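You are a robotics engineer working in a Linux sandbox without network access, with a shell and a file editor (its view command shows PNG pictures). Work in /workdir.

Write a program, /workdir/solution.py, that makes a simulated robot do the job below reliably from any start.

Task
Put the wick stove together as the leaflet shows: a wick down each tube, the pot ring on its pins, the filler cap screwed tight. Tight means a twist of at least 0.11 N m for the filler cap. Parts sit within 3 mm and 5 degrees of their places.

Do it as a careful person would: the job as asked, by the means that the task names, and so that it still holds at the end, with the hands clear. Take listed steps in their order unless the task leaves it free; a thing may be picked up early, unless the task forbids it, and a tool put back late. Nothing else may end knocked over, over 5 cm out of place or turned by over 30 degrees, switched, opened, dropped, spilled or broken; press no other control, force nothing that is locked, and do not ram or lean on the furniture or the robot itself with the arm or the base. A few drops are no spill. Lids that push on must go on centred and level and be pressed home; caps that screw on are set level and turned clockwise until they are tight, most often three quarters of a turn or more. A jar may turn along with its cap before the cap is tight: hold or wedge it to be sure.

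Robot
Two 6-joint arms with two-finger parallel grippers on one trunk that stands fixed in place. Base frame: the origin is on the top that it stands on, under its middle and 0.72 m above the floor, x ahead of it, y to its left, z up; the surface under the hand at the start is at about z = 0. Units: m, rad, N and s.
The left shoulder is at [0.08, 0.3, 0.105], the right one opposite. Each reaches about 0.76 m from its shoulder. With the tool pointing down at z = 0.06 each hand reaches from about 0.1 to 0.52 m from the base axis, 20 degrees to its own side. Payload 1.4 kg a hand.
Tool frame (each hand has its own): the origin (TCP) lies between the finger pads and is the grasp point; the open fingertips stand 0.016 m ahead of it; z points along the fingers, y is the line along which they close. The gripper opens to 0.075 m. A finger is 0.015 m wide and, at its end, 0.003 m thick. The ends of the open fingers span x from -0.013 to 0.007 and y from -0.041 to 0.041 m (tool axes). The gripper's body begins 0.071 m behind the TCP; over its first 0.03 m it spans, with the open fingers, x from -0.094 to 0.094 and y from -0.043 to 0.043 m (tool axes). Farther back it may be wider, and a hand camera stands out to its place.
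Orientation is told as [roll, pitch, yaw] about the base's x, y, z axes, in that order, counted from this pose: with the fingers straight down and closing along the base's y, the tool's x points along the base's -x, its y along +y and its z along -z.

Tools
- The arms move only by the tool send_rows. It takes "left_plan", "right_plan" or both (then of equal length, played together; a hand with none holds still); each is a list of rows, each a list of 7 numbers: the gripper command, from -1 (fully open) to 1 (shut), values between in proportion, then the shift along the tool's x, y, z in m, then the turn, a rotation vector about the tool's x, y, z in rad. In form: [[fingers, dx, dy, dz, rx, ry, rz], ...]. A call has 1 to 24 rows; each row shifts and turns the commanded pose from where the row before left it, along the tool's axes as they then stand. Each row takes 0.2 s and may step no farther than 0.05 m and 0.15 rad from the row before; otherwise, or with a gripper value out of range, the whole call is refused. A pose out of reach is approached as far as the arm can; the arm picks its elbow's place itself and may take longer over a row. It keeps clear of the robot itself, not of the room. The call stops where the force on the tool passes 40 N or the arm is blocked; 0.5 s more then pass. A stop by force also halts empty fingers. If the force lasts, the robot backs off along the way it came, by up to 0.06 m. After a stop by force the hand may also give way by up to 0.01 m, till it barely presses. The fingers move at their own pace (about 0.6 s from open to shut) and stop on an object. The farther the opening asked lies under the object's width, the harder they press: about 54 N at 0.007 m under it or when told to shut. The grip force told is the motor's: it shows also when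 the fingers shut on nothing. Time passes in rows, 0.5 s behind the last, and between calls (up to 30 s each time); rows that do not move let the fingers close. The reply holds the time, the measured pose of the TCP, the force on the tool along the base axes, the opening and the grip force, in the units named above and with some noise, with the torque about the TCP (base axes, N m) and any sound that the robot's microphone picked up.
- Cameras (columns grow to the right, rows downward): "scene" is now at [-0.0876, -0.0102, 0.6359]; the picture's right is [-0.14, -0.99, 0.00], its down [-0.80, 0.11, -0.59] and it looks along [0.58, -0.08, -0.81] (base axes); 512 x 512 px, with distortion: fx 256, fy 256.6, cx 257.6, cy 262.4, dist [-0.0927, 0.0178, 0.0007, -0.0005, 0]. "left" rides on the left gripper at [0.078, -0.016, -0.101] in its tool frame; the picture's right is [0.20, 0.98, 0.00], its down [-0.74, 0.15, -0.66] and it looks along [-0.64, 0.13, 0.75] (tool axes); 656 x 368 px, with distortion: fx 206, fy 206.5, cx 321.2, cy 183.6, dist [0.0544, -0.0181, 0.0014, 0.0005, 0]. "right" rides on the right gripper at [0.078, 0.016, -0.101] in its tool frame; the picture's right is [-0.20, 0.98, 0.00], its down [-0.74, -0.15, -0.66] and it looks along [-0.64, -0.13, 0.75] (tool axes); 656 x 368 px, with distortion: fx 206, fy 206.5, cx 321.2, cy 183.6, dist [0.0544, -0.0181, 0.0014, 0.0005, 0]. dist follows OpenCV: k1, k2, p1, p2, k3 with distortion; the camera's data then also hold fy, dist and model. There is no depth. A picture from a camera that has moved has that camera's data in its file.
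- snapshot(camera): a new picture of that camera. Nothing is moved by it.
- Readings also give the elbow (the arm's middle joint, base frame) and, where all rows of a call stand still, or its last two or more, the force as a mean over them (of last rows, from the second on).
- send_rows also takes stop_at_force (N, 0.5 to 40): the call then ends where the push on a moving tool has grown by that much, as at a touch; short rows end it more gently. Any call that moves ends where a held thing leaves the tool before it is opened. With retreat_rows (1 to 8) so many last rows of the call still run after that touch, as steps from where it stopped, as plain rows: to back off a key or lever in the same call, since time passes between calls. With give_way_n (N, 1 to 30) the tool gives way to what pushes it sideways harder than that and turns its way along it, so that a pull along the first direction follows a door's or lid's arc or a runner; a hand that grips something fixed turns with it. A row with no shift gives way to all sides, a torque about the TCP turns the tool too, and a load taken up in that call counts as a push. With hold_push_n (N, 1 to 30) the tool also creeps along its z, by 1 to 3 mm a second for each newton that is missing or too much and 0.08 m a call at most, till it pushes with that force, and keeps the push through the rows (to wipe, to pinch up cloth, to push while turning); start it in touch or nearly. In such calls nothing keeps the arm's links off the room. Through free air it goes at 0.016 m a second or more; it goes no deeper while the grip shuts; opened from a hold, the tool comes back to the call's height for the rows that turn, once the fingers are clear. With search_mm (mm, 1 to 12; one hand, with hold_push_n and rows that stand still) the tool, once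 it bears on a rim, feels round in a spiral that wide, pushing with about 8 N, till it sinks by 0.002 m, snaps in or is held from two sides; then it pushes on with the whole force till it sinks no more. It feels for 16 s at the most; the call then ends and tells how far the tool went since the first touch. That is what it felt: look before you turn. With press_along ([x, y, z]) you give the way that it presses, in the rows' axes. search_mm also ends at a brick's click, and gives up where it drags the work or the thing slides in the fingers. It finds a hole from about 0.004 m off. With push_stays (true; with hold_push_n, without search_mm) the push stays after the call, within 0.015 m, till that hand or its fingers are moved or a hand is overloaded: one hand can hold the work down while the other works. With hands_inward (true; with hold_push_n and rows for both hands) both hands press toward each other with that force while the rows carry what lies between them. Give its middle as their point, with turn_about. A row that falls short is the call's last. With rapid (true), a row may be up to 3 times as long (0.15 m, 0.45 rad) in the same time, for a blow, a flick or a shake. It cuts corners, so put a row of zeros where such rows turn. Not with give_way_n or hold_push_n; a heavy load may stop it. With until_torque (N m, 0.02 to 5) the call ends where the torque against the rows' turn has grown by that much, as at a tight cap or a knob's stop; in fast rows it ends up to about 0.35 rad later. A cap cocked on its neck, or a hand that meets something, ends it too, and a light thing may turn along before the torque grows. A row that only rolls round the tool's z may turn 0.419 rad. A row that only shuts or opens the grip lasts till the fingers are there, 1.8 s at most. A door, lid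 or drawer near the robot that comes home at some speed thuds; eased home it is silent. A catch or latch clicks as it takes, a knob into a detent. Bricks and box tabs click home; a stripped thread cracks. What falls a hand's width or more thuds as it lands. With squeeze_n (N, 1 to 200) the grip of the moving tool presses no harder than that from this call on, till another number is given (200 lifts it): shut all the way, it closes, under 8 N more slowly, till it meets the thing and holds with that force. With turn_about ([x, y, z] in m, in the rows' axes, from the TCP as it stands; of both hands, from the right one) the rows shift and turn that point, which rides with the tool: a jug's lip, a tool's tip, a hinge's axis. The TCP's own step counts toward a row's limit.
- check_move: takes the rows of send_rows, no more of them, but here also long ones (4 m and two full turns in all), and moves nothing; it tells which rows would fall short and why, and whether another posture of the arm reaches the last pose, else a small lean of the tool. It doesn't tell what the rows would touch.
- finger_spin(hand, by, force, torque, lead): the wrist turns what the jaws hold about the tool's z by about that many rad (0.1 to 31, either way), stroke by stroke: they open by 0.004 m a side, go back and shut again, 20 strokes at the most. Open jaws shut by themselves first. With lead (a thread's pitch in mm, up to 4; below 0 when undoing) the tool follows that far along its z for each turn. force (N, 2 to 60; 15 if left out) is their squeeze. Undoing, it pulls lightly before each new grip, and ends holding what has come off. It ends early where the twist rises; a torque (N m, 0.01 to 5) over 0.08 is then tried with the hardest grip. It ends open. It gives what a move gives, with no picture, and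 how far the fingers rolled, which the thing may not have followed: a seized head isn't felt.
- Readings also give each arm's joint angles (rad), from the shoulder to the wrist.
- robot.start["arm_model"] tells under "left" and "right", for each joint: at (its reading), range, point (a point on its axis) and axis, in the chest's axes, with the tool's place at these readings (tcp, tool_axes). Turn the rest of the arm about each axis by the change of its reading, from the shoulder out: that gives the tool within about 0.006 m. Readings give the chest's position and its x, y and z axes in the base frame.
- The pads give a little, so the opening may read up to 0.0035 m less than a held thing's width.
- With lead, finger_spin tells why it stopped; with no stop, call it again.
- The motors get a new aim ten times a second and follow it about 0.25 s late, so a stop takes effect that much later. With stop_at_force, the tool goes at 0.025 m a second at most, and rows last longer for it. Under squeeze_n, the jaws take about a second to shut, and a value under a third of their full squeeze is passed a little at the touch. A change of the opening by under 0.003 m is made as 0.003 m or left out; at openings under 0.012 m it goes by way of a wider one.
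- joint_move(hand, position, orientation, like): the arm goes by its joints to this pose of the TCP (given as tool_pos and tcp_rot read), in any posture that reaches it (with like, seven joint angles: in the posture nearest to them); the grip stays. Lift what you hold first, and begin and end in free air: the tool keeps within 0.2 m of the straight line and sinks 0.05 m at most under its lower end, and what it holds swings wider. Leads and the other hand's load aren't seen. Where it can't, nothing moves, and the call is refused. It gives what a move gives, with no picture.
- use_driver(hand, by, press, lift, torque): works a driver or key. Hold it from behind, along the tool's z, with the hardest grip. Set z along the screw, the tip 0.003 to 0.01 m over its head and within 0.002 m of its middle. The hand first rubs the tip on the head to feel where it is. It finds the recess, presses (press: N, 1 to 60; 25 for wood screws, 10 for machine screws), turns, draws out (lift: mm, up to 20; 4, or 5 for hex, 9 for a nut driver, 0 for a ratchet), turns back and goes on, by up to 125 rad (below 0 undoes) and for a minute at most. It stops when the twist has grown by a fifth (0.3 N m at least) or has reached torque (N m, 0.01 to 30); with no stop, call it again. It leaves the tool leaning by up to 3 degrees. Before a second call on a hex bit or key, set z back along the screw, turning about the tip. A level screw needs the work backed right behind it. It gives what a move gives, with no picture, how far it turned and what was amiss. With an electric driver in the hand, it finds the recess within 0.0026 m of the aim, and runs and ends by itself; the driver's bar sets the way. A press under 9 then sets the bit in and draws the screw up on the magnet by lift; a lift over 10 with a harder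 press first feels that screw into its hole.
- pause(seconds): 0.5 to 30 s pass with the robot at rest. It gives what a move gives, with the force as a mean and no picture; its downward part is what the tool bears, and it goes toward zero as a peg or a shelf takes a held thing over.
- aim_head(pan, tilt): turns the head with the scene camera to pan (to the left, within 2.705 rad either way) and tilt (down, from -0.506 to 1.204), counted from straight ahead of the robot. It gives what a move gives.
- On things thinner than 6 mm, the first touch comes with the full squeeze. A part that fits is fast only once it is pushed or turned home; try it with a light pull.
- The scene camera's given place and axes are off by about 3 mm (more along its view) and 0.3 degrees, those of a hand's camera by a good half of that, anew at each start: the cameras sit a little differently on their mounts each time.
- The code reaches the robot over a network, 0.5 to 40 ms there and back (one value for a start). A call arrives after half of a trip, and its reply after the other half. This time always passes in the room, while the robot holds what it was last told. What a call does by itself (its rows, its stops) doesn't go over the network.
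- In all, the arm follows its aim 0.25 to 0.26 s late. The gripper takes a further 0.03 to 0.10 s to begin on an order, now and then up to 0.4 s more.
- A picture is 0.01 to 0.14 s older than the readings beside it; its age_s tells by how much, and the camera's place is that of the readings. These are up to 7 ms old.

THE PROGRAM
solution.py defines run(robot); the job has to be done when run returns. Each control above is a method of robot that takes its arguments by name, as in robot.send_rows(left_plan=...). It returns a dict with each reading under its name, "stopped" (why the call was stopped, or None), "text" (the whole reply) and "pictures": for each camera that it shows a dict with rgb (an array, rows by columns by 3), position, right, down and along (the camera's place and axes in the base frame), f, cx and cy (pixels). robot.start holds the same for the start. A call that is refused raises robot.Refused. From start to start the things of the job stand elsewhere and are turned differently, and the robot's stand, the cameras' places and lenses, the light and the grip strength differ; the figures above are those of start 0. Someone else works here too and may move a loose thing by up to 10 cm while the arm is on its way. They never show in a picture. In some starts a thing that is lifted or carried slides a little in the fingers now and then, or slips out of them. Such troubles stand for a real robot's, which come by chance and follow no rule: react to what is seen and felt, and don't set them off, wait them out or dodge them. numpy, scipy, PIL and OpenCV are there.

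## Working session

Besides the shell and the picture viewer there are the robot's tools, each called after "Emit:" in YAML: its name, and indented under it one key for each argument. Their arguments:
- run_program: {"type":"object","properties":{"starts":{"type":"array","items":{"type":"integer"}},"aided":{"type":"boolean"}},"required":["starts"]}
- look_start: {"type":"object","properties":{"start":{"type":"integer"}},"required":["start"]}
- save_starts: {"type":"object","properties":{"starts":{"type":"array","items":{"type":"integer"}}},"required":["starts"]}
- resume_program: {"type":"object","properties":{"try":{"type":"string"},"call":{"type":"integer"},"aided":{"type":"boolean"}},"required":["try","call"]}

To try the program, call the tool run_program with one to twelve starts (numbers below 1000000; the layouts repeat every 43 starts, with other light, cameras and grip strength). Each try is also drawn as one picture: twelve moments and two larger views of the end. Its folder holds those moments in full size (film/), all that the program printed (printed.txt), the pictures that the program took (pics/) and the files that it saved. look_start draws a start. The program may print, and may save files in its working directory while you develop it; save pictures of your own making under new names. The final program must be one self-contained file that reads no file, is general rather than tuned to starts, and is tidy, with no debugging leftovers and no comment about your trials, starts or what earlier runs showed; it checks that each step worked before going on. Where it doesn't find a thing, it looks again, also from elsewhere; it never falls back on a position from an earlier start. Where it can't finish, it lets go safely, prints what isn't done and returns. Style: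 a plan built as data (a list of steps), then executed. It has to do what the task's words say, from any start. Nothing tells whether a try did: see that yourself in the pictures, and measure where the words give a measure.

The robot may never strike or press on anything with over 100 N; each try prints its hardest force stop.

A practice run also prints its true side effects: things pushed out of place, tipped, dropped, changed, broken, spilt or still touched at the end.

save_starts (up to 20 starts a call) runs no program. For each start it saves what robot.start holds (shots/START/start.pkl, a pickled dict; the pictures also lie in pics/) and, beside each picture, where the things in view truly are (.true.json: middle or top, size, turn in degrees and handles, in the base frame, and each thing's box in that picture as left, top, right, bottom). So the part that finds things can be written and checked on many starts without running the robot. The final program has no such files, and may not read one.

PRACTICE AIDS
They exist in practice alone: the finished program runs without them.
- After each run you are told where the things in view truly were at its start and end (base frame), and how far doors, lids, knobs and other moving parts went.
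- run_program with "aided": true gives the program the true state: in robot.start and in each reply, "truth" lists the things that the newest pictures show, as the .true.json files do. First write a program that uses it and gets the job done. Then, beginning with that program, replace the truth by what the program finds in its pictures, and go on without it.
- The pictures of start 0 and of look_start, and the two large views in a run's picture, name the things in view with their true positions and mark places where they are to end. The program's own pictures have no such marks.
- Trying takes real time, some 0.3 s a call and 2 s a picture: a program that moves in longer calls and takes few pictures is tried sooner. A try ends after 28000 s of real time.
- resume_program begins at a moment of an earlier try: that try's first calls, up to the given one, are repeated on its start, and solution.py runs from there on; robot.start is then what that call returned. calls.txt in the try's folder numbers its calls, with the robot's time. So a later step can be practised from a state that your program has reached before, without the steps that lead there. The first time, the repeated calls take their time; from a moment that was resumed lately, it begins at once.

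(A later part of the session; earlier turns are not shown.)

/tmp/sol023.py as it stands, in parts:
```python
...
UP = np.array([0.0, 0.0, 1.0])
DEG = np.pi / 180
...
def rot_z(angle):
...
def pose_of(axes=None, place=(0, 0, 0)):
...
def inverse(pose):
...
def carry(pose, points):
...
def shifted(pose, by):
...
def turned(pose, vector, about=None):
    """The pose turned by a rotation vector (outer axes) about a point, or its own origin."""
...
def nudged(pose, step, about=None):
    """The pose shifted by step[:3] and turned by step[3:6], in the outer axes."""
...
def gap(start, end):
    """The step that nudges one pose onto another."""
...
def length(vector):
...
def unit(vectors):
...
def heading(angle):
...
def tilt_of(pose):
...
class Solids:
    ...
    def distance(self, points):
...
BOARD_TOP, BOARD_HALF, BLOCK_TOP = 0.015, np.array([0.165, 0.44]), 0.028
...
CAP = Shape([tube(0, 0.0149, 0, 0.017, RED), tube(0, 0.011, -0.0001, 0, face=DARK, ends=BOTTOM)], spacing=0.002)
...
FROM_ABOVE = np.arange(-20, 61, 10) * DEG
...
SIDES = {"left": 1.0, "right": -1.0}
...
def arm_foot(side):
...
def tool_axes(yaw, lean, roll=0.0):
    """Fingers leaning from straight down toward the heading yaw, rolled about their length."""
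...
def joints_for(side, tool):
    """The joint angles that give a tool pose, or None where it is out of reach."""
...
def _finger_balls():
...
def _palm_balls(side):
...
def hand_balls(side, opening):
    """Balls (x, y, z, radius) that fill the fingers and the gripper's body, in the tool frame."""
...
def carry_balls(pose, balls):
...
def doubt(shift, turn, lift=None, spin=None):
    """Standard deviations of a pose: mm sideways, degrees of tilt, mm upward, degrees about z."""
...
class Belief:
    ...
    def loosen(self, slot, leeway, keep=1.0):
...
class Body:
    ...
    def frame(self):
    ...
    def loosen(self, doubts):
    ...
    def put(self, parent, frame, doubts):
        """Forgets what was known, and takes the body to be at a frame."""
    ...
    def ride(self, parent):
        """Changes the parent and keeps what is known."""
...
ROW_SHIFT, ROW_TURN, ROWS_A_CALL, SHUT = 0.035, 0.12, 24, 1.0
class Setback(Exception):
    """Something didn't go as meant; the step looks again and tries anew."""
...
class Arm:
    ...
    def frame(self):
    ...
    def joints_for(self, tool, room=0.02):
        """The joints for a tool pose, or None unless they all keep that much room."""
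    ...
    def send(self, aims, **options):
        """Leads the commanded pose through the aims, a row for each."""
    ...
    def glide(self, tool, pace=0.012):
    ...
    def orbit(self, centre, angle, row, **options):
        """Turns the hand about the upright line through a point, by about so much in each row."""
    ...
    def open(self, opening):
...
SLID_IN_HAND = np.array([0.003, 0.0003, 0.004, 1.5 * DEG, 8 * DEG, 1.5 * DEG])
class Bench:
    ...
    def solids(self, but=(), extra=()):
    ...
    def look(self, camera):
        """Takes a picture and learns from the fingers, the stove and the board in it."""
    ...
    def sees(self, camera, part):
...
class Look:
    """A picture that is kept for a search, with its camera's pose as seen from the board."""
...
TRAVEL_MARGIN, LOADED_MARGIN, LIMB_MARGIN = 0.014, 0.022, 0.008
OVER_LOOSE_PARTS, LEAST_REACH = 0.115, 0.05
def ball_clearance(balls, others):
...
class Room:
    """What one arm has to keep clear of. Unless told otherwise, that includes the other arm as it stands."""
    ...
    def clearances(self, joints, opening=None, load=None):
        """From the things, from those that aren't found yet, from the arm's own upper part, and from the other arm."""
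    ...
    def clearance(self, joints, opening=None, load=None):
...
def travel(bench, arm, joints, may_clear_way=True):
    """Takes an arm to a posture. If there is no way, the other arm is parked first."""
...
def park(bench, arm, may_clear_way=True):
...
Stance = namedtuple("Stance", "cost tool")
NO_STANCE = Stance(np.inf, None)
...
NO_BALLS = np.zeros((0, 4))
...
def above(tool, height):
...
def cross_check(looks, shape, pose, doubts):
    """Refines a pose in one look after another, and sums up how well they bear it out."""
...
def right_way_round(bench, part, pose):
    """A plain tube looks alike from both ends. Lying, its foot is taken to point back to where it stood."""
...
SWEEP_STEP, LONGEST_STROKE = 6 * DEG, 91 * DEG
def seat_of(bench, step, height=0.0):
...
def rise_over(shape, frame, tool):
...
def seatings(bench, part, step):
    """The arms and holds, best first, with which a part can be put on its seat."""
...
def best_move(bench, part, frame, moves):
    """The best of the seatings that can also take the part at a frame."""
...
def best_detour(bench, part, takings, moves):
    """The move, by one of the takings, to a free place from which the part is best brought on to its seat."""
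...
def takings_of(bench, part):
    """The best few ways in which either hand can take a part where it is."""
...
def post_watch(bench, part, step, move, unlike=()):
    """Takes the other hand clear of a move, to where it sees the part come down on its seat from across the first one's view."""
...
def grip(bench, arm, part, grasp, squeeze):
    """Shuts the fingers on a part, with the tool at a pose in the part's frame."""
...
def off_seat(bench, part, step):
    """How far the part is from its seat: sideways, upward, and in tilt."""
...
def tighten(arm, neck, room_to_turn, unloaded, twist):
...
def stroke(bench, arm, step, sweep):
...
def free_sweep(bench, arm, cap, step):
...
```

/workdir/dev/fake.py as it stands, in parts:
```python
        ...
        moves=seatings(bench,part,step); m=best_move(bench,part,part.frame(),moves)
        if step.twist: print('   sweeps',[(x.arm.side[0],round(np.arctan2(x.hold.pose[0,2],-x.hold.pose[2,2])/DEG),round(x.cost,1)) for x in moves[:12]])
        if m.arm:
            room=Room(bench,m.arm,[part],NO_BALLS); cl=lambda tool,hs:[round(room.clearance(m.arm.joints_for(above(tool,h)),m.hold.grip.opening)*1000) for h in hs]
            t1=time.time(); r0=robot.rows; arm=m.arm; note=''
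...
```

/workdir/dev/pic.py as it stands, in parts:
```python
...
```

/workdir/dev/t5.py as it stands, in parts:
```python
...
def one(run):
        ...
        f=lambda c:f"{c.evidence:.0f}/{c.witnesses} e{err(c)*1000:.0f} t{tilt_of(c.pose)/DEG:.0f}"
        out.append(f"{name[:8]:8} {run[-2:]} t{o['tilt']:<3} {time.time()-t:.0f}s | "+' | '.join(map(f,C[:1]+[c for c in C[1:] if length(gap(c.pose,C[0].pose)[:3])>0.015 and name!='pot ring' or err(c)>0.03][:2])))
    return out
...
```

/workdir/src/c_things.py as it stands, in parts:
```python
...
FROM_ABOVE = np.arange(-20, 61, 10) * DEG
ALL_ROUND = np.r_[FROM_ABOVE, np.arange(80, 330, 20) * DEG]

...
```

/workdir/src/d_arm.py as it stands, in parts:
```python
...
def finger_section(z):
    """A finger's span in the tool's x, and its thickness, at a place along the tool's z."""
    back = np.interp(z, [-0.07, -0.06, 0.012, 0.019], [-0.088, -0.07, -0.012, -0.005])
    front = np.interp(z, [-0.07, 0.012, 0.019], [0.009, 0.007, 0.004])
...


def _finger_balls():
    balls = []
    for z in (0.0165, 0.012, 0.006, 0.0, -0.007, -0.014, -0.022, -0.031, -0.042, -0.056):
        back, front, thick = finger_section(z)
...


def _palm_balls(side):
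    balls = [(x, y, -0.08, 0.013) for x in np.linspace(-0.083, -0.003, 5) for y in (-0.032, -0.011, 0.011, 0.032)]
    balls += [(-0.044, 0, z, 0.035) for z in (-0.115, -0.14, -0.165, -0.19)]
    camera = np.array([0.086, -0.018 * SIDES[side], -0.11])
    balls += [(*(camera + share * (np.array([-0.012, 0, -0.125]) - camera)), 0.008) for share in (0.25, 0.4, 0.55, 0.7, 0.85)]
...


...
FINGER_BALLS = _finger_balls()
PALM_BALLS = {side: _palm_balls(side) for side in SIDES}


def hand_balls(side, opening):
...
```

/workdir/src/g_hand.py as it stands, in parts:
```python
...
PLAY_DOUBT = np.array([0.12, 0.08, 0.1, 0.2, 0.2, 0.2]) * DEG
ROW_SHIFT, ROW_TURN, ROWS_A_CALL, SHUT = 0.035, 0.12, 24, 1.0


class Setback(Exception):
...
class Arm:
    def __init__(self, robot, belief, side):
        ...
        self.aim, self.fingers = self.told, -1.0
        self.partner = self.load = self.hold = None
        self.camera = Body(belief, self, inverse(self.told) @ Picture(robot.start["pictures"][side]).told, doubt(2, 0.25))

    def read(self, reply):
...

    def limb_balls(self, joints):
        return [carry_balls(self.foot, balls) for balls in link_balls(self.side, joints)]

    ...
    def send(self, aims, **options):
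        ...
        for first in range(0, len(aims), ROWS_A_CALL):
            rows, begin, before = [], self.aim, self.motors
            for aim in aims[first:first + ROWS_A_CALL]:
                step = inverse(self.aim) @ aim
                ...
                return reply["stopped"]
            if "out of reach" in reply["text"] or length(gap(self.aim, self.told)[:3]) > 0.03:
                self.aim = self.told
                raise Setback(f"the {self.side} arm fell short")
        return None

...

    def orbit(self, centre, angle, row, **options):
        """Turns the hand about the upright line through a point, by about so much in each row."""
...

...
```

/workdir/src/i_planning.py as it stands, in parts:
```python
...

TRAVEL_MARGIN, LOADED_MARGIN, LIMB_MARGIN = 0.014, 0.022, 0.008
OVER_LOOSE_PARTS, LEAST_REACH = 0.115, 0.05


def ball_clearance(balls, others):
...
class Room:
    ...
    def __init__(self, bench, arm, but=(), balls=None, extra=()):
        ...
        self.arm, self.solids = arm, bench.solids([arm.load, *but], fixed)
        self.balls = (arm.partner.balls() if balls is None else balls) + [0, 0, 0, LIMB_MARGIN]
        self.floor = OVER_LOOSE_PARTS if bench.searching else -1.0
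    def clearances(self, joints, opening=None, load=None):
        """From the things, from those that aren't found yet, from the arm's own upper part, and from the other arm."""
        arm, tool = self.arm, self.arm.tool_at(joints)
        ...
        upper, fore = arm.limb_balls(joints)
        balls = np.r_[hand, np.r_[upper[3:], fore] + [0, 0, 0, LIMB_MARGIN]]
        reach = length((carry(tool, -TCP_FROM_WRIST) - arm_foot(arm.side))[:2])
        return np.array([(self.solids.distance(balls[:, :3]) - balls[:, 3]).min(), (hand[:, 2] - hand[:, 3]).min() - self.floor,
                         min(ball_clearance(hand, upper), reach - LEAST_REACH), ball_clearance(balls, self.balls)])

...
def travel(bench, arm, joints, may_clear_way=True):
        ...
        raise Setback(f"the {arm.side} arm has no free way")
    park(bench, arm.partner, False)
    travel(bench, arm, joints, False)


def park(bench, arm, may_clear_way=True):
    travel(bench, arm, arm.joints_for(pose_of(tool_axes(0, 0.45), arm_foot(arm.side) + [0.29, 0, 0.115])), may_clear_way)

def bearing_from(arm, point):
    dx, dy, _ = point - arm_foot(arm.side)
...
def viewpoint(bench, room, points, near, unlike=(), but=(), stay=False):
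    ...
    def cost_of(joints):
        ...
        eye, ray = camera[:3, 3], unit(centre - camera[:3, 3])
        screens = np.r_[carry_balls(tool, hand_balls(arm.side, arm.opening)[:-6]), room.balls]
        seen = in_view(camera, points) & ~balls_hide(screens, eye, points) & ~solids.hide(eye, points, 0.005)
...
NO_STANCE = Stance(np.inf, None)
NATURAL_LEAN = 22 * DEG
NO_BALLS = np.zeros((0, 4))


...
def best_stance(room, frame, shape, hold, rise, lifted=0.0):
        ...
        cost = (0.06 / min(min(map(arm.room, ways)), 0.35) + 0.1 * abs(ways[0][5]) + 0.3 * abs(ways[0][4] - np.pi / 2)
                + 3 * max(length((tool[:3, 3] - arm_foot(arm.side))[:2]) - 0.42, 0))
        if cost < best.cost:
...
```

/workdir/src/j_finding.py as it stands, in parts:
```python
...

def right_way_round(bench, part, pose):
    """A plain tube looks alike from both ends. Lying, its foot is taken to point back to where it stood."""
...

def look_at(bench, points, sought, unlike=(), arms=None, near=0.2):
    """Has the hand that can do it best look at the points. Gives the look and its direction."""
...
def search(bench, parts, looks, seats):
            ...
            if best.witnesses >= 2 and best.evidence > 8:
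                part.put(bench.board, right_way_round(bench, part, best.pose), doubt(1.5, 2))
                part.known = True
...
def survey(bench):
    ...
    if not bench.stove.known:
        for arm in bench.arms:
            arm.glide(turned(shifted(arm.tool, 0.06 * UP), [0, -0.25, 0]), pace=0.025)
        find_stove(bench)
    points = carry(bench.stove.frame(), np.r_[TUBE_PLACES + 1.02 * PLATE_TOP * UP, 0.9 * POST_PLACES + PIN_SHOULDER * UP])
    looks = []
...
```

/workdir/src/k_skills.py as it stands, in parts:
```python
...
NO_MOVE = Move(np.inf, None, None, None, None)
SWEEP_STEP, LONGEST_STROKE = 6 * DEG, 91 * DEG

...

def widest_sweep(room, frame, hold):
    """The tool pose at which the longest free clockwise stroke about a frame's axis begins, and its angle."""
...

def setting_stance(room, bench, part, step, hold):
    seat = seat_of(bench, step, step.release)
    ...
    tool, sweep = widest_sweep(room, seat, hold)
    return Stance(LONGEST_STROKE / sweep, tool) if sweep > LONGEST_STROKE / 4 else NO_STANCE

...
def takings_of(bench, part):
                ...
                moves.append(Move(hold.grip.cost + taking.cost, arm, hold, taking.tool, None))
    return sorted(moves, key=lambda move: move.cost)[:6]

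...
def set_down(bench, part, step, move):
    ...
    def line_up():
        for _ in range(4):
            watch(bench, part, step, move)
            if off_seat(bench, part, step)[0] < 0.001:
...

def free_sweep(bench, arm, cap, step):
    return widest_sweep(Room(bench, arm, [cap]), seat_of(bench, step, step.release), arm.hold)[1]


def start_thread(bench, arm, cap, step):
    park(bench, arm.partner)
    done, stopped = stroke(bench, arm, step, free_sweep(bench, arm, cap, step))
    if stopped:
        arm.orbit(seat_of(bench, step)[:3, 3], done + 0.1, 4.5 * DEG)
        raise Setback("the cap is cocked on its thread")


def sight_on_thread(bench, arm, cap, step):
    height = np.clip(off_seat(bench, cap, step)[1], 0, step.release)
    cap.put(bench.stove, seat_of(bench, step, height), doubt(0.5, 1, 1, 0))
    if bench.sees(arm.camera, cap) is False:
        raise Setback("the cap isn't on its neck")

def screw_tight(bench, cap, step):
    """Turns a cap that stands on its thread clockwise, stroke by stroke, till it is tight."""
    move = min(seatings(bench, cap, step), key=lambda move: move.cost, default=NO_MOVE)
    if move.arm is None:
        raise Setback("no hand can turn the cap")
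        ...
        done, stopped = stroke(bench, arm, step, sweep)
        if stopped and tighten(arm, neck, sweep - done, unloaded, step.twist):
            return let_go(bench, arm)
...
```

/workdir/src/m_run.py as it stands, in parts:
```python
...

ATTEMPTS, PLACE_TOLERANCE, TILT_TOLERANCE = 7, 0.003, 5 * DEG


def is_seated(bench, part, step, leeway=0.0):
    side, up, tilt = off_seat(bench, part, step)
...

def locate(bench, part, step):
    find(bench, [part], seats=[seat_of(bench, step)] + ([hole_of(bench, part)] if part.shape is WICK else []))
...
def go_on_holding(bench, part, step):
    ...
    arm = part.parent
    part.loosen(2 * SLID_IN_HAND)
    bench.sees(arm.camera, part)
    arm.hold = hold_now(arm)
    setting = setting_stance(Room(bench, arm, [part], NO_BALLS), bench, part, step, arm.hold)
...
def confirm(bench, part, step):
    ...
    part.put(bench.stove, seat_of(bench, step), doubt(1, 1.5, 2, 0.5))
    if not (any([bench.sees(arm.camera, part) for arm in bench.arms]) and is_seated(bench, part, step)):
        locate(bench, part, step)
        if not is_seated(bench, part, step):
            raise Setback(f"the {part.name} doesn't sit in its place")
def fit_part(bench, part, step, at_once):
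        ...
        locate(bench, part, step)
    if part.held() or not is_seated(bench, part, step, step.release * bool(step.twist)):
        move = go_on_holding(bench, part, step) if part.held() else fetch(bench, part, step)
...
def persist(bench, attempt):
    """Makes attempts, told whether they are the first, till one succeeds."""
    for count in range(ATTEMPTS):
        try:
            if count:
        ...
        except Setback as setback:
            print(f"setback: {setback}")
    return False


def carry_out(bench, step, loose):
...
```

```bash
cd /workdir; for k in 1 18 19 27 34; do echo $k $(grep "inner sleeve: True" runs/023_start$k/trace.txt | tail -1 | sed -E 's/.*tilt/tilt/'); done; cd dev; grep -n "^\[48[3-8] " ../runs/023_start1/trace.txt | grep -E "see" | cut -c1-80; Z=1.2 python3 pic.py 023_start1 486 488 495 510
```

```text
1 tilt 0/0 z [0.105, 0.18]
18 tilt 1/0 z [0.105, 0.18]
19 tilt 1/0 z [0.105, 0.18]
27 tilt 1/0 z [0.105, 0.18]
34 tilt 1/0 z [0.105, 0.18]
1220:[486 t=978]       see right stove: True 0.52/144 0.51/143 moved 2.2mm 0.2de
1221:[486 t=978]       see right board: True 0.75/95 moved 0.5mm 0.1deg
1224:[488 t=985]       see right stove: True 0.56/155 0.60/154 moved 2.0mm 0.2de
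1225:[488 t=985]       see right board: True 0.76/96 moved 0.9mm 0.2deg
```

View /workdir/view/a.png

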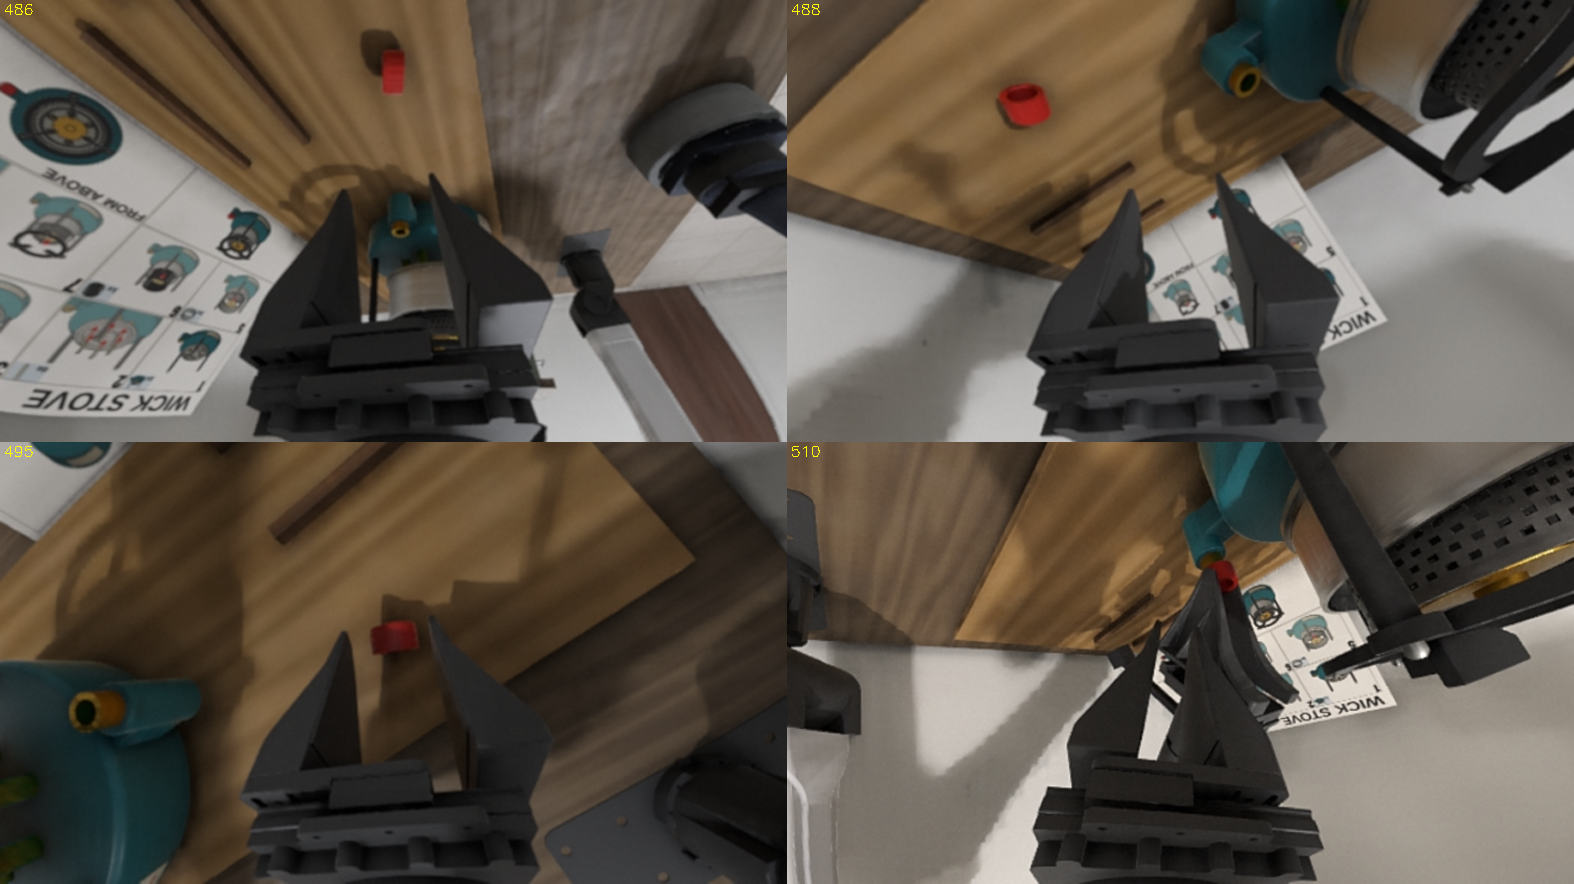

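```bash
cd /workdir/dev; cat ed.py; cat > /tmp/e1.py <<'E'
from ed import *
sub('d_','''np.interp(z, [-0.07, -0.06, 0.012, 0.019], [-0.088, -0.07, -0.012, -0.005])''','''np.interp(z, [-0.052, -0.04, 0.012, 0.019], [-0.094, -0.059, -0.012, -0.005])''')
sub('d_','''def _finger_balls():
    balls = []
''','''def _finger_balls():
    balls = [(-0.089, y, -0.059, 0.011) for y in (0.006, 0.022)]
''')
sub('d_','''    balls = [(x, y, -0.08, 0.013) for x in np.linspace(-0.083, -0.003, 5) for y in (-0.032, -0.011, 0.011, 0.032)]
    balls += [(-0.044, 0, z, 0.035) for z in (-0.115, -0.14, -0.165, -0.19)]
''','''    balls = [(x, y, -0.08, 0.016) for x in np.linspace(-0.084, -0.004, 5) for y in (-0.032, -0.011, 0.011, 0.032)]
    balls += [(-0.044, 0, z, 0.035) for z in (-0.115, -0.14, -0.165, -0.19)]
    balls += [(-0.082, y, -0.1, 0.019) for y in (-0.008, 0.008)]
''')
sub('d_','''PALM_BALLS = {side: _palm_balls(side) for side in SIDES}
''','''PALM_BALLS = {side: _palm_balls(side) for side in SIDES}
SHOULDER_BALLS = np.array([(*(arm_foot(side) - drop * UP), 0.072) for side in SIDES for drop in (0, 0.05)])
''')
sub('g_','''        self.partner = self.load = self.hold = None
''','''        self.partner = self.load = self.hold = None
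        self.mishaps = []
''')
sub('g_','''    def limb_balls(self, joints):''','''    def wariness(self, joints):
        """A cost for postures like those in which the step has already gone wrong."""
        return sum(2 * np.exp(-length(joints - mishap) / 0.35) for mishap in self.mishaps)

    def limb_balls(self, joints):''')
sub('g_','''            rows, begin, before = [], self.aim, self.motors
''','''            rows, begin, before, lag = [], self.aim, self.motors, gap(self.told, self.aim)
''')
sub('g_','''            if "out of reach" in reply["text"] or length(gap(self.aim, self.told)[:3]) > 0.03:
                self.aim = self.told
''','''            if "out of reach" in reply["text"]:
                self.aim = nudged(self.told, lag)
''')
cut('g_','''        for _ in range(4):
            miss = carry(tool''','''    def orbit(''','''        begin, place = self.aim, self.tool[:3, 3]
        for _ in range(4):
            miss = carry(tool, point) - carry(self.tool, point)
            if length(gap(self.tool, tool)[3:]) > 1.2 * DEG:
                self.glide(tool)
            elif length(miss * [1, 1, 0.5]) > within:
                self.glide(shifted(self.tool, 0.8 * miss))
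            if length(gap(begin, self.aim)[:3] - (self.tool[:3, 3] - place)) > MOST_STRAIN:
                self.send([begin] * 3)
                raise Setback(f"something is in the way of the {self.side} hand")

''')
sub('g_','''ROW_SHIFT, ROW_TURN, ROWS_A_CALL, SHUT = 0.035, 0.12, 24, 1.0
''','''ROW_SHIFT, ROW_TURN, ROWS_A_CALL, SHUT = 0.035, 0.12, 24, 1.0
MOST_STRAIN = 0.014
''')
sub('i_','''TRAVEL_MARGIN, LOADED_MARGIN, LIMB_MARGIN = 0.014, 0.022, 0.008''','''TRAVEL_MARGIN, LOADED_MARGIN, LIMB_MARGIN, PARTNER_MARGIN = 0.014, 0.022, 0.008, 0.022''')
sub('i_','''        self.balls = (arm.partner.balls() if balls is None else balls) + [0, 0, 0, LIMB_MARGIN]''','''        self.balls = arm.partner.balls() if balls is None else balls''')
sub('i_','''        balls = np.r_[hand, np.r_[upper[3:], fore] + [0, 0, 0, LIMB_MARGIN]]
''','''        balls = np.r_[hand, upper[3:], fore]
        margins = balls[:, 3] + LIMB_MARGIN * (np.arange(len(balls)) >= len(hand))
''')
sub('i_','''        return np.array([(self.solids.distance(balls[:, :3]) - balls[:, 3]).min(), (hand[:, 2] - hand[:, 3]).min() - self.floor,
                         min(ball_clearance(hand, upper), reach - LEAST_REACH), ball_clearance(balls, self.balls)])''',
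'''        return np.array([(self.solids.distance(balls[:, :3]) - margins).min(),
                         (hand[:, 2] - hand[:, 3]).min() - self.floor,
                         min(ball_clearance(hand, np.r_[upper, SHOULDER_BALLS]), reach - LEAST_REACH),
                         ball_clearance(balls, self.balls) - PARTNER_MARGIN])''')
sub('i_','''From the things, from those that aren't found yet, from the arm's own upper part, and from the other arm.''','''From the things, from those that aren't found yet, from the shoulders and upper arm, and from the other arm.''')
sub('i_','''        screens = np.r_[carry_balls(tool, hand_balls(arm.side, arm.opening)[:-6]), room.balls]''','''        screens = np.r_[carry_balls(tool, hand_balls(arm.side, arm.opening)[:-6]), room.balls + [0, 0, 0, LIMB_MARGIN]]''')
sub('i_','''                + 3 * max(length((tool[:3, 3] - arm_foot(arm.side))[:2]) - 0.42, 0))''','''                + 3 * max(length((tool[:3, 3] - arm_foot(arm.side))[:2]) - 0.42, 0) + arm.wariness(ways[0]))''')
cut('j_','def right_way_round','def look_at','''def right_way_round(bench, part, pose, looks):
    """A pose or its end-for-end twin, whichever the looks and what was known before speak for.

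    A plain tube looks alike from both ends. Lying, its foot is taken to point back to where it stood."""
    middle, last = carry(pose, part.shape.middle), part.known * part.frame()[:3, 2]
    ways = pose, turned(pose, np.pi * pose[:3, 0], middle)
    if len(part.shape.solids) > 1:
        return max(ways, key=lambda way: cross_check(looks, part.shape, way, doubt(1.5, 2)).evidence + 0.5 * way[:3, 2] @ last)
    last = last if part.known else unit((middle - bench.board.middle()) / BOARD_HALF[[0, 1, 0]] ** 2)
    return max(ways, key=lambda way: way[:3, 2] @ (UP + 0.5 * last))


''')
sub('j_','right_way_round(bench, part, best.pose)','right_way_round(bench, part, best.pose, looks)')
cut('k_','def widest_sweep','def setting_stance','''def can_turn_at(room, tool, hold, heights=(0,)):
    return all(joints is not None and room.clearance(joints, hold.grip.opening) > 0.005
               for joints in (room.arm.joints_for(above(tool, height), 0.1) for height in heights))


def widest_sweep(room, frame, hold):
    """The tool pose at which the longest free clockwise stroke about a frame's axis begins, and its angle."""
    best, run = (None, 0.0), 0
    tools = [frame @ pose_of(rot_z(spin)) @ hold.pose for spin in np.arange(0, 2 * np.pi, SWEEP_STEP)]
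    free = [can_turn_at(room, tool, hold, (0, -0.004, 0.05)) for tool in tools]
    for tool, is_free in zip(tools * 2, free * 2):
        run = run + 1 if is_free else 0
        if best[1] < (run - 1) * SWEEP_STEP <= LONGEST_STROKE:
            best = tool, (run - 1) * SWEEP_STEP
    return best


''')
sub('k_','''    return Stance(LONGEST_STROKE / sweep, tool) if sweep > LONGEST_STROKE / 4 else NO_STANCE''','''    if sweep < SHORTEST_STROKE:
        return NO_STANCE
    return Stance(LONGEST_STROKE / sweep + room.arm.wariness(room.arm.joints_for(tool)), tool)''')
sub('k_','SWEEP_STEP, LONGEST_STROKE = 6 * DEG, 91 * DEG','SWEEP_STEP, SHORTEST_STROKE, LONGEST_STROKE = 6 * DEG, 23 * DEG, 91 * DEG')
cut('k_','def free_sweep','def sight_on_thread','''def free_sweep(bench, arm, cap, step):
    """How far the hand can turn clockwise about the neck from where it is."""
    room, neck, sweep = Room(bench, arm, [cap]), seat_of(bench, step)[:3, 3], SHORTEST_STROKE
    while sweep + SWEEP_STEP < LONGEST_STROKE and can_turn_at(room, turned(arm.tool, -(sweep + SWEEP_STEP) * UP, neck), arm.hold):
        sweep += SWEEP_STEP
    return sweep


def start_thread(bench, arm, cap, step):
    sweep = free_sweep(bench, arm, cap, step)
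    done, stopped = stroke(bench, arm, step, sweep)
    if stopped and done < sweep / 2:
        arm.orbit(seat_of(bench, step)[:3, 3], done + 0.1, 4.5 * DEG)
        raise Setback("the cap is cocked on its thread")


''')
sub('k_','''    """Turns a cap that stands on its thread clockwise, stroke by stroke, till it is tight."""''','''    """Turns a cap that stands on its thread clockwise, stroke by stroke, till it is tight.

    A stop late in a stroke might be the hand meeting something, so only an early one counts."""''')
sub('k_','if stopped and tighten(','if stopped and done < sweep / 2 and tighten(')
sub('m_','''        if step.twist:
            start_thread(''','''        if step.twist:
            park(bench, move.arm.partner)
            start_thread(''')
sub('m_','''    part.loosen(2 * SLID_IN_HAND)
    bench.sees(arm.camera, part)
''','''    if part.shape is CAP:
        looks = [Look(bench, hand.camera, bench.look(hand.camera), [part]) for hand in bench.arms]
        part.put(arm, right_way_round(bench, part, part.frame(), looks), doubt(1, 1))
    part.loosen(2 * SLID_IN_HAND)
    bench.sees(arm.camera, part)
''')
sub('m_','''    for count in range(ATTEMPTS):
        try:''','''    for arm in bench.arms:
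        arm.mishaps.clear()
    for count in range(ATTEMPTS):
        try:''')
sub('m_','''            print(f"setback: {setback}")
''','''            print(f"setback: {setback}")
            for arm in bench.arms:
                arm.mishaps.append(arm.joints)
''')
cut('m_','def is_seated','def locate','''def is_seated(bench, part, step, highest=PLACE_TOLERANCE):
    side, up, tilt = off_seat(bench, part, step)
    return side < PLACE_TOLERANCE + 0.001 and -PLACE_TOLERANCE < up < highest and tilt < TILT_TOLERANCE


''')
sub('m_','''    if not (any([bench.sees(arm.camera, part) for arm in bench.arms]) and is_seated(bench, part, step)):
        locate(bench, part, step)
        if not is_seated(bench, part, step):''','''    highest = SCREWED_DOWN if step.twist else PLACE_TOLERANCE
    if not (any([bench.sees(arm.camera, part) for arm in bench.arms]) and is_seated(bench, part, step, highest)):
        locate(bench, part, step)
        if not is_seated(bench, part, step, highest):''')
sub('m_','is_seated(bench, part, step, step.release * bool(step.twist))','is_seated(bench, part, step, PLACE_TOLERANCE + step.release * bool(step.twist))')
sub('m_','ATTEMPTS, PLACE_TOLERANCE, TILT_TOLERANCE = 7, 0.003, 5 * DEG','ATTEMPTS, PLACE_TOLERANCE, TILT_TOLERANCE, SCREWED_DOWN = 7, 0.003, 5 * DEG, 0.002')
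E
PYTHONPATH=. python3 /tmp/e1.py; cd ..; time python3 dev/fake.py 4 36
```

```text
def sub(f,a,b,c=1):
    f='/workdir/'+(f if '/' in f else 'src/'+[x for x in __import__('os').listdir('/workdir/src') if x.startswith(f)][0])
    s=open(f).read(); assert s.count(a)>=1,(f,a); open(f,'w').write(s.replace(a,b) if c==0 else s.replace(a,b,c))
def cut(f,a,b,new):
    f='/workdir/'+(f if '/' in f else 'src/'+[x for x in __import__('os').listdir('/workdir/src') if x.startswith(f)][0])
    s=open(f).read(); i=s.index(a); j=s.index(b,i+1) if b else len(s); open(f,'w').write(s[:i]+new+s[j:])
4 wick 3.00 left | take lean 30  | set lean 30  0.7s route 2.0s rows 67 
4 wick 3.09 left | take lean 20  | set lean 20  0.8s route 2.4s rows 65 
4 wick 2.68 left | take lean 30  | set lean 30  0.7s route 2.5s rows 73 
4 wick 3.50 left | take lean 30  | set lean 30  0.8s route 2.2s rows 77 
4 wick 2.87 left | take lean 30  | set lean 30  0.8s route 2.0s rows 81 
4 wick 2.69 left | take lean 30  | set lean 30  0.7s route 2.1s rows 62 
4 inner sleeve 1.47 left | take lean 30  | set lean 30  0.4s route 1.7s rows 69 
4 flame spreader 2.18 left | take lean 30  | set lean 30  0.3s route 2.6s rows 107 
4 wind shield 2.48 left | take lean 29  | set lean 40  0.3s route 1.7s rows 92 
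4 outer sleeve 3.14 left | take lean 40  | set lean 40  0.3s route 1.9s rows 98 
4 pot ring 2.68 right | take lean 50  | set lean 50  0.0s route 1.4s rows 81 
   sweeps [('r', 60, np.float64(1.3)), ('r', 50, np.float64(1.5)), ('r', 60, np.float64(2.3)), ('r', 50, np.float64(2.5)), ('r', 40, np.float64(2.7)), ('r', 40, np.float64(3.7)), ('r', -20, np.float64(4.2)), ('r', -40, np.float64(4.3)), ('r', -60, np.float64(4.5)), ('r', -40, np.float64(4.6))]
4 filler cap 3.36 right | take lean 50  | set lean 50  1.2s route 3.3s rows 94 
36 wick 3.00 left | take lean 30  | set lean 30  0.7s route 2.1s rows 70 
36 wick 3.09 left | take lean 20  | set lean 20  0.8s route 2.7s rows 77 
36 wick 2.68 left | take lean 30  | set lean 30  0.8s route 2.8s rows 73 
36 wick 3.50 left | take lean 30  | set lean 30  0.8s route 2.3s rows 77 
36 wick 2.87 left | take lean 30  | set lean 30  0.8s route 1.9s rows 93 
36 wick 2.69 left | take lean 30  | set lean 30  0.7s route 2.2s rows 85 
36 inner sleeve 1.71 left | take lean 30  | set lean 30  0.4s route 1.8s rows 69 
36 flame spreader 2.79 left | take lean 42  | set lean 60  0.2s route 3.9s rows 119 
36 wind shield 2.32 left | take lean 30  | set lean 30  0.3s route 1.4s rows 95 
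36 outer sleeve 3.22 left | take lean 40  | set lean 40  0.3s route 2.2s rows 97 
36 pot ring 2.68 right | take lean 50  | set lean 50  0.0s route 1.4s rows 75 
   sweeps [('r', 60, np.float64(1.3)), ('r', 50, np.float64(1.5)), ('r', 60, np.float64(2.3)), ('r', 50, np.float64(2.5)), ('r', 40, np.float64(2.7)), ('r', 40, np.float64(3.7)), ('r', -20, np.float64(4.2)), ('r', -40, np.float64(4.3)), ('r', -60, np.float64(4.5)), ('r', -40, np.float64(4.6))]
36 filler cap 4.80 right | take lean 0 q | set lean 40  1.1s route 3.1s rows 77 
real	1m7.823s
user	1m12.476s
sys	0m0.068s
```

```bash
cd /workdir; ls shots | tr '\n' ' '; export OMP_NUM_THREADS=1; (python3 dev/fake.py $(seq 0 2 42) > /tmp/f0.txt 2>&1 &) ; python3 dev/fake.py $(seq 1 2 41) > /tmp/f1.txt 2>&1; sleep 40; cat /tmp/f0.txt /tmp/f1.txt | sed 's/np.float64//g' | cut -c1-150 | sort | uniq -c | sort -rn
```

```text
0 1 10 11 12 13 14 15 16 17 18 19 2 20 21 22 23 24 25 26 27 28 29 3 30 31 32 33 34 35 36 37 38 39 4 40 41 42 43 44 45 5 6 7 8 9 
Still running in the background as job /tmp/bash_jobs.1000/7163132939e5 (pid 7662).
```

```bash
J=/tmp/bash_jobs.1000/7163132939e5; ls $J; cat $J/rc 2>/dev/null; pgrep -fa fake.py; cat /tmp/f0.txt /tmp/f1.txt | sed 's/np.float64//g' | cut -c1-150 | sort | uniq -c | sort -rn
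```

```text
pid
rc
stderr
stdout
waiter
0
     17    sweeps [('r', 60, (1.3)), ('r', 50, (1.5)), ('r', 60, (2.3)), ('r', 50, (2.5)), ('r', 40, (2.7)), ('r', 40, (3.7)), ('r', -20, (4.2)), ('r', -40, (
     15    sweeps [('r', 60, (1.5)), ('r', 50, (1.9)), ('r', 60, (2.5)), ('r', 40, (2.7)), ('r', 50, (2.9)), ('r', -20, (3.4)), ('r', -40, (3.6)), ('r', 40, (
      4    sweeps [('r', 50, (2.8)), ('r', -20, (2.9)), ('r', -40, (3.1)), ('r', 60, (3.4)), ('r', -60, (3.7)), ('r', 50, (3.8)), ('r', 40, (3.9)), ('r', -40,
      3    sweeps [('r', 60, (1.4)), ('r', 50, (1.6)), ('r', 60, (2.4)), ('r', 50, (2.6)), ('r', 40, (2.7)), ('r', -40, (3.6)), ('r', 40, (3.7)), ('r', -20, (
      2    sweeps [('r', 60, (1.7)), ('r', 50, (2.4)), ('r', 60, (2.7)), ('r', -20, (2.9)), ('r', -40, (3.1)), ('r', 50, (3.1)), ('r', 40, (3.9)), ('r', -40, 
      2    sweeps [('r', 60, (1.6)), ('r', 50, (1.6)), ('r', 50, (2.5)), ('r', 60, (2.6)), ('r', 40, (2.7)), ('r', -20, (2.9)), ('r', -40, (3.1)), ('r', 40, (
      1 6 inner sleeve NONE [0.5433 0.01   0.029 ] [1. 0. 0.] 0.3s
      1 34 inner sleeve NONE [0.5473 0.266  0.029 ] [1. 0. 0.] 0.3s
      1 27 inner sleeve NONE [0.5383 0.093  0.029 ] [1. 0. 0.] 0.3s
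      1 27 filler cap NONE [ 0.177  -0.245   0.0005] [0. 0. 1.] 1.1s
      1 23 outer sleeve 3.48 right | take lean 53  | set lean 50  0.3s route 7.6s rows 21 the right arm has no free way
      1 19 inner sleeve NONE [0.5463 0.216  0.029 ] [1. 0. 0.] 0.3s
      1 18 inner sleeve NONE [0.5373 0.196  0.029 ] [1. 0. 0.] 0.3s
      1 1 inner sleeve NONE [0.5473 0.153  0.029 ] [1. 0. 0.] 0.3s
      1 1 filler cap NONE [ 0.145  -0.144   0.0175] [-0.  0. -1.] 1.1s
      1 0 inner sleeve NONE [0.5573 0.071  0.029 ] [1. 0. 0.] 0.3s
```

```bash
cd /workdir; cat > dev/fake2.py <<'E'
from fake import *
for spec in sys.argv[1:]:
    k,name=spec.split(':'); robot,bench=setup(int(k)); bench.searching=False; used=set()
    for step in PLAN:
        part=next(p for p in bench.parts if p.name==step.name and p not in used); used.add(part)
        if name in step.name:
            moves=seatings(bench,part,step)
            for _ in range(3):
                m=best_move(bench,part,part.frame(),moves); t=time.time()
                rel=lambda m:round(np.arctan2(m.hold.pose[0,2],-m.hold.pose[2,2])/DEG)
                if m.cost<8:
                    print(k,name,'direct',round(m.cost,1),m.arm.side,rel(m),desc(m.arm,m.taking),'clr',(Room(bench,m.arm,[part],NO_BALLS).clearances(m.arm.joints_for(m.taking),m.hold.grip.opening)*1000).round()); break
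                tk=takings_of(bench,part); d=best_detour(bench,part,tk,moves)
                if d.arm is None: print(k,name,'NO DETOUR',len(tk),part.frame()[:3,3]); break
                f=d.setting@inverse(d.hold.pose)
                print(k,name,'direct',round(m.cost,1),'detour',round(d.cost,1),len(tk),d.arm.side,rel(d),desc(d.arm,d.taking),'->',f[:3,3].round(2),'tilt',round(tilt_of(f)/DEG),desc(d.arm,d.setting)[:8],f'{time.time()-t:.0f}s')
                part.put(bench.board,f,doubt(1,1))
        part.put(bench.stove,seat_of(bench,step),doubt(1,1))
E
export OMP_NUM_THREADS=1; (python3 dev/fake2.py 6:inner 34:inner 27:inner 27:cap 19:inner > /tmp/g0.txt 2>&1 &); python3 dev/fake2.py 18:inner 1:inner 1:cap 0:inner 6:cap 16:cap 34:cap; sleep 5; cat /tmp/g0.txt; python3 dev/fake.py 23 | cut -c1-150 | tail -7
```

```text
18 inner direct inf detour 5.3 2 left 120 lean 30 q [0.21 0.82 1.06 0.74 1.67 0.18] -> [0.36 0.27 0.04] tilt 90 lean 30  2s
18 inner direct 2.6 left 50 lean 41 q [-0.57  0.44  1.89  1.09  0.89  0.82] clr [  10. 1015.  159.  978.]
1 inner direct inf detour 5.9 2 left 120 lean 32 q [0.22 0.87 1.   0.72 1.5  0.29] -> [ 0.24 -0.09  0.04] tilt 90 lean 30  3s
1 inner direct 3.1 right 60 lean 30 q [0.16 0.19 2.11 1.04 1.08 1.16] clr [  13. 1033.  126.  978.]
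1 cap NO DETOUR 6 [ 0.145  -0.144   0.0175]
0 inner direct inf detour 7.2 3 left 140 lean 51 q [0.41 0.75 1.39 0.13 1.76 0.42] -> [0.46 0.08 0.04] tilt 90 lean 50  3s
0 inner direct 3.9 right -40 lean 51 q [ 0.46  0.79  1.16  0.85  0.73 -0.86] clr [  12. 1027.  197.  978.]
6 cap direct 5.9 right -60 lean 29 q [ 1.02 -0.68  2.68  0.86  2.    0.96] clr [   7. 1007.   14.  978.]
16 cap direct 4.9 right -20 lean 19 q [ 0.83 -0.49  2.57  0.84  1.81  0.8 ] clr [   5. 1010.   39.  978.]
34 cap direct 4.8 right 40 lean 40 q [ 1.38 -0.22  2.5   0.7   2.25  1.32] clr [   3. 1003.   88.  978.]
6 inner direct inf detour 6.6 2 left 120 lean 38 q [0.42 1.03 0.77 0.7  1.45 0.57] -> [0.39 0.27 0.04] tilt 90 lean 30  3s
6 inner direct 2.6 left 50 lean 41 q [-0.52  0.52  1.76  1.1   0.88  0.89] clr [  10. 1015.  167.  978.]
34 inner direct inf detour 5.5 2 left 120 lean 30 q [0.07 0.82 1.07 0.73 1.6  0.06] -> [ 0.26 -0.09  0.04] tilt 90 lean 30  3s
34 inner direct 2.8 right 50 lean 40 q [ 0.02 -0.11  2.53  0.71  0.87  1.6 ] clr [   7. 1028.   63.  978.]
27 inner direct inf detour 5.6 3 left 120 lean 32 q [0.34 0.91 0.92 0.75 1.57 0.39] -> [0.36 0.27 0.04] tilt 90 lean 30  3s
27 inner direct 2.6 left 50 lean 41 q [-0.57  0.44  1.89  1.09  0.89  0.82] clr [  10. 1015.  159.  978.]
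27 cap direct inf detour 10.0 2 right 10 lean 10 q [ 0.39 -0.54  2.61  0.93  1.67  0.59] -> [ 0.3  -0.4   0.02] tilt 0 lean 10  3s
27 cap direct 3.5 right 50 lean 50 q [-0.37 -0.61  2.83  0.06  1.61  0.03] clr [   4. 1019.   28.  978.]
19 inner direct inf detour 5.3 2 left 120 lean 30 q [0.17 0.85 1.02 0.76 1.65 0.14] -> [0.35 0.36 0.04] tilt 90 lean 30  3s
19 inner direct 2.5 left 50 lean 40 q [-0.93  0.35  2.01  1.09  0.94  1.06] clr [  18. 1028.  145.  978.]
23 inner sleeve 1.68 left | take lean 30  | set lean 30  0.3s route 1.5s rows 87 
23 flame spreader 2.16 right | take lean 30  | set lean 30  0.3s route 1.1s rows 74 
23 wind shield 2.18 left | take lean 40  | set lean 40  0.3s route 1.2s rows 87 
23 outer sleeve 3.48 right | take lean 53  | set lean 50  0.3s route 5.5s rows 23 the right arm has no free way
23 pot ring 2.32 right | take lean 30  | set lean 30  0.1s route 0.8s rows 85 
   sweeps [('r', 60, np.float64(1.5)), ('r', 50, np.float64(1.9)), ('r', 60, np.float64(2.5)), ('r', 40, np.float64(2.7)), ('r', 50, np.float64(2.9)),
23 filler cap 4.05 right | take lean 50  | set lean 50  1.0s route 3.0s rows 99 
```

```bash
cd /workdir; cat > /tmp/d23.py <<'E'
import sys; sys.path.insert(0,'/workdir/dev')
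from fake import *
import lib
robot,bench=setup(23); bench.searching=False; used=set()
for step in PLAN:
    part=next(p for p in bench.parts if p.name==step.name and p not in used); used.add(part)
    if step.name=='outer sleeve':
        m=best_move(bench,part,part.frame(),seatings(bench,part,step)); arm=m.arm
        print(part.frame()[:3,3],part.frame()[:3,2],bench.board.frame()[:3,3]); rise=rise_over(part.shape,part.frame(),m.taking)
        post_watch(bench,part,step,m); arm.hold=m.hold; arm.open(m.hold.grip.opening)
        for h in (0,rise):
            q=arm.joints_for(above(m.taking,h)); print(h,q,(Room(bench,arm).clearances(q)*1000).round())
        print(arm.partner.tool[:3,3])
        travel(bench,arm,q); arm.glide(m.taking); arm.load=part; part.ride(arm); arm.glide(above(arm.tool,rise))
        print((Room(bench,arm).clearances(arm.joints,load=part)*1000).round()); q=arm.joints_for(above(m.setting,step.rise)); print(q,(Room(bench,arm).clearances(q,load=part)*1000).round())
        travel(bench,arm,q)
    part.put(bench.stove,seat_of(bench,step),doubt(1,1))
E
python3 /tmp/d23.py 2>&1 | tail
```

```text
Traceback (most recent call last):
  File "/tmp/d23.py", line 14, in <module>
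    travel(bench,arm,q); arm.glide(m.taking); arm.load=part; part.ride(arm); arm.glide(above(arm.tool,rise))
    ~~~~~~^^^^^^^^^^^^^
  File "/workdir/src/i_planning.py", line 126, in travel
    travel(bench, arm, joints, False)
    ~~~~~~^^^^^^^^^^^^^^^^^^^^^^^^^^^
  File "/workdir/src/i_planning.py", line 124, in travel
    raise Setback(f"the {arm.side} arm has no free way")
lib.Setback: the right arm has no free way
```

```bash
cd /workdir; python3 /tmp/d23.py 2>/dev/null | head; python3 - <<'E'
import json
for o in json.load(open('/workdir/shots/23/pics/000_scene.true.json'))['things']:
    if 'wick'!=o['name'][-4:]: print(o['name'],o['centre'],o['tilt'])
E
```

```text
[0.1921 0.274  0.0145] [-0.2756  0.      0.9613] [ 0.36  -0.03   0.015]
0 [ 1.3386  0.6177  1.3799  0.2134  1.6429 -0.2947] [   3. 1073.   48.  -26.]
0.048520681086917795 [ 1.3662  0.5913  1.2357  0.3854  1.665  -0.2782] [  26. 1119.   62.  -45.]
[0.3988 0.2965 0.1274]
inner sleeve [0.503, 0.042, 0.053] 0
outer sleeve [0.181, 0.274, 0.053] 16
wind shield [0.495, 0.349, 0.043] 0
flame spreader [0.232, -0.276, 0.028] 0
pot ring [0.42, -0.336, 0.039] 0
wick stove leaflet [0.635, -0.295, 0.133] 0
stove tank [0.315, -0.041, 0.111] 0
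wick board [0.36, -0.03, 0.022] 0
```

```bash
cd /workdir/dev; cat > /tmp/e2.py <<'E'
from ed import *
sub('c_','ALL_ROUND = np.r_[FROM_ABOVE, np.arange(80, 330, 20) * DEG]','ALL_ROUND = np.arange(-90, 270, 10) * DEG')
sub('k_','''    return sorted(moves, key=lambda move: move.cost)[:6]''','''    return sorted(moves, key=lambda move: move.cost)[:20]''')
sub('i_','''    park(bench, arm.partner, False)
''','''    park(bench, arm.partner, arm.balls(joints), False)
''')
cut('i_','def park(','def bearing_from','''def park(bench, arm, coming=NO_BALLS, may_clear_way=True):
    """Takes an arm to rest ahead of its shoulder, or farther off if the other arm needs that room."""
    room = Room(bench, arm, balls=np.r_[arm.partner.balls(), coming])
    rests = [arm.joints_for(pose_of(tool_axes(yaw, lean), arm_foot(arm.side) + 0.29 * heading(yaw) + height * UP))
             for height, lean in ((0.115, 0.45), (0.25, 1.0)) for yaw in SIDES[arm.side] * np.array([0, 0.4, 0.8, 1.2])]
    travel(bench, arm, max(rests, key=lambda joints: -1 if joints is None else min(room.clearance(joints), 0.04)), may_clear_way)


''')
sub('i_','''NATURAL_LEAN = 22 * DEG
NO_BALLS = np.zeros((0, 4))
''','''NATURAL_LEAN = 22 * DEG
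''')
sub('i_','''OVER_LOOSE_PARTS, LEAST_REACH = 0.115, 0.05
''','''OVER_LOOSE_PARTS, LEAST_REACH = 0.115, 0.05
NO_BALLS = np.zeros((0, 4))
''')
E
PYTHONPATH=. python3 /tmp/e2.py; cd ..; export OMP_NUM_THREADS=1; (python3 dev/fake.py 23 | cut -c1-150 | tail -5 > /tmp/g0.txt &) ; python3 dev/fake2.py 1:cap 1:cap 27:cap 0:inner 6:inner; cat /tmp/g0.txt
```

```text
1 cap direct inf detour 16.8 17 right -130 lean 50 q [ 0.43 -0.52  2.75  0.78  0.71 -1.4 ] -> [ 0.3  -0.26  0.03] tilt 90 lean 40  8s
1 cap direct 4.8 right 70 lean 20 q [-0.26  0.06  2.22  0.96  1.23  1.29] clr [   6. 1021.  125.  978.]
1 cap direct inf detour 12.1 17 right -130 lean 50 q [ 0.43 -0.52  2.75  0.78  0.71 -1.4 ] -> [ 0.26 -0.08  0.03] tilt 90 lean 40  8s
1 cap direct 4.1 right 60 lean 30 q [0.43 0.5  1.74 1.22 1.15 0.88] clr [   3. 1021.  171.  978.]
27 cap direct inf detour 10.0 2 right 10 lean 10 q [ 0.39 -0.54  2.61  0.93  1.67  0.59] -> [ 0.3  -0.4   0.02] tilt 0 lean 10  5s
27 cap direct 3.5 right 50 lean 50 q [-0.37 -0.61  2.83  0.06  1.61  0.03] clr [   4. 1019.   28.  978.]
0 inner direct inf detour 6.6 4 left 130 lean 40 q [0.44 0.96 0.88 0.65 1.85 0.35] -> [0.44 0.08 0.04] tilt 90 lean 40  4s
0 inner direct 3.6 right 60 lean 32 q [0.42 0.94 0.95 1.11 1.03 1.45] clr [  10. 1025.  182.  978.]
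6 inner direct inf detour 6.2 3 left 130 lean 41 q [0.5  0.94 0.94 0.55 1.74 0.52] -> [0.39 0.27 0.04] tilt 90 lean 40  4s
6 inner direct 2.6 left 50 lean 41 q [-0.52  0.52  1.76  1.1   0.88  0.89] clr [  10. 1015.  167.  978.]
```

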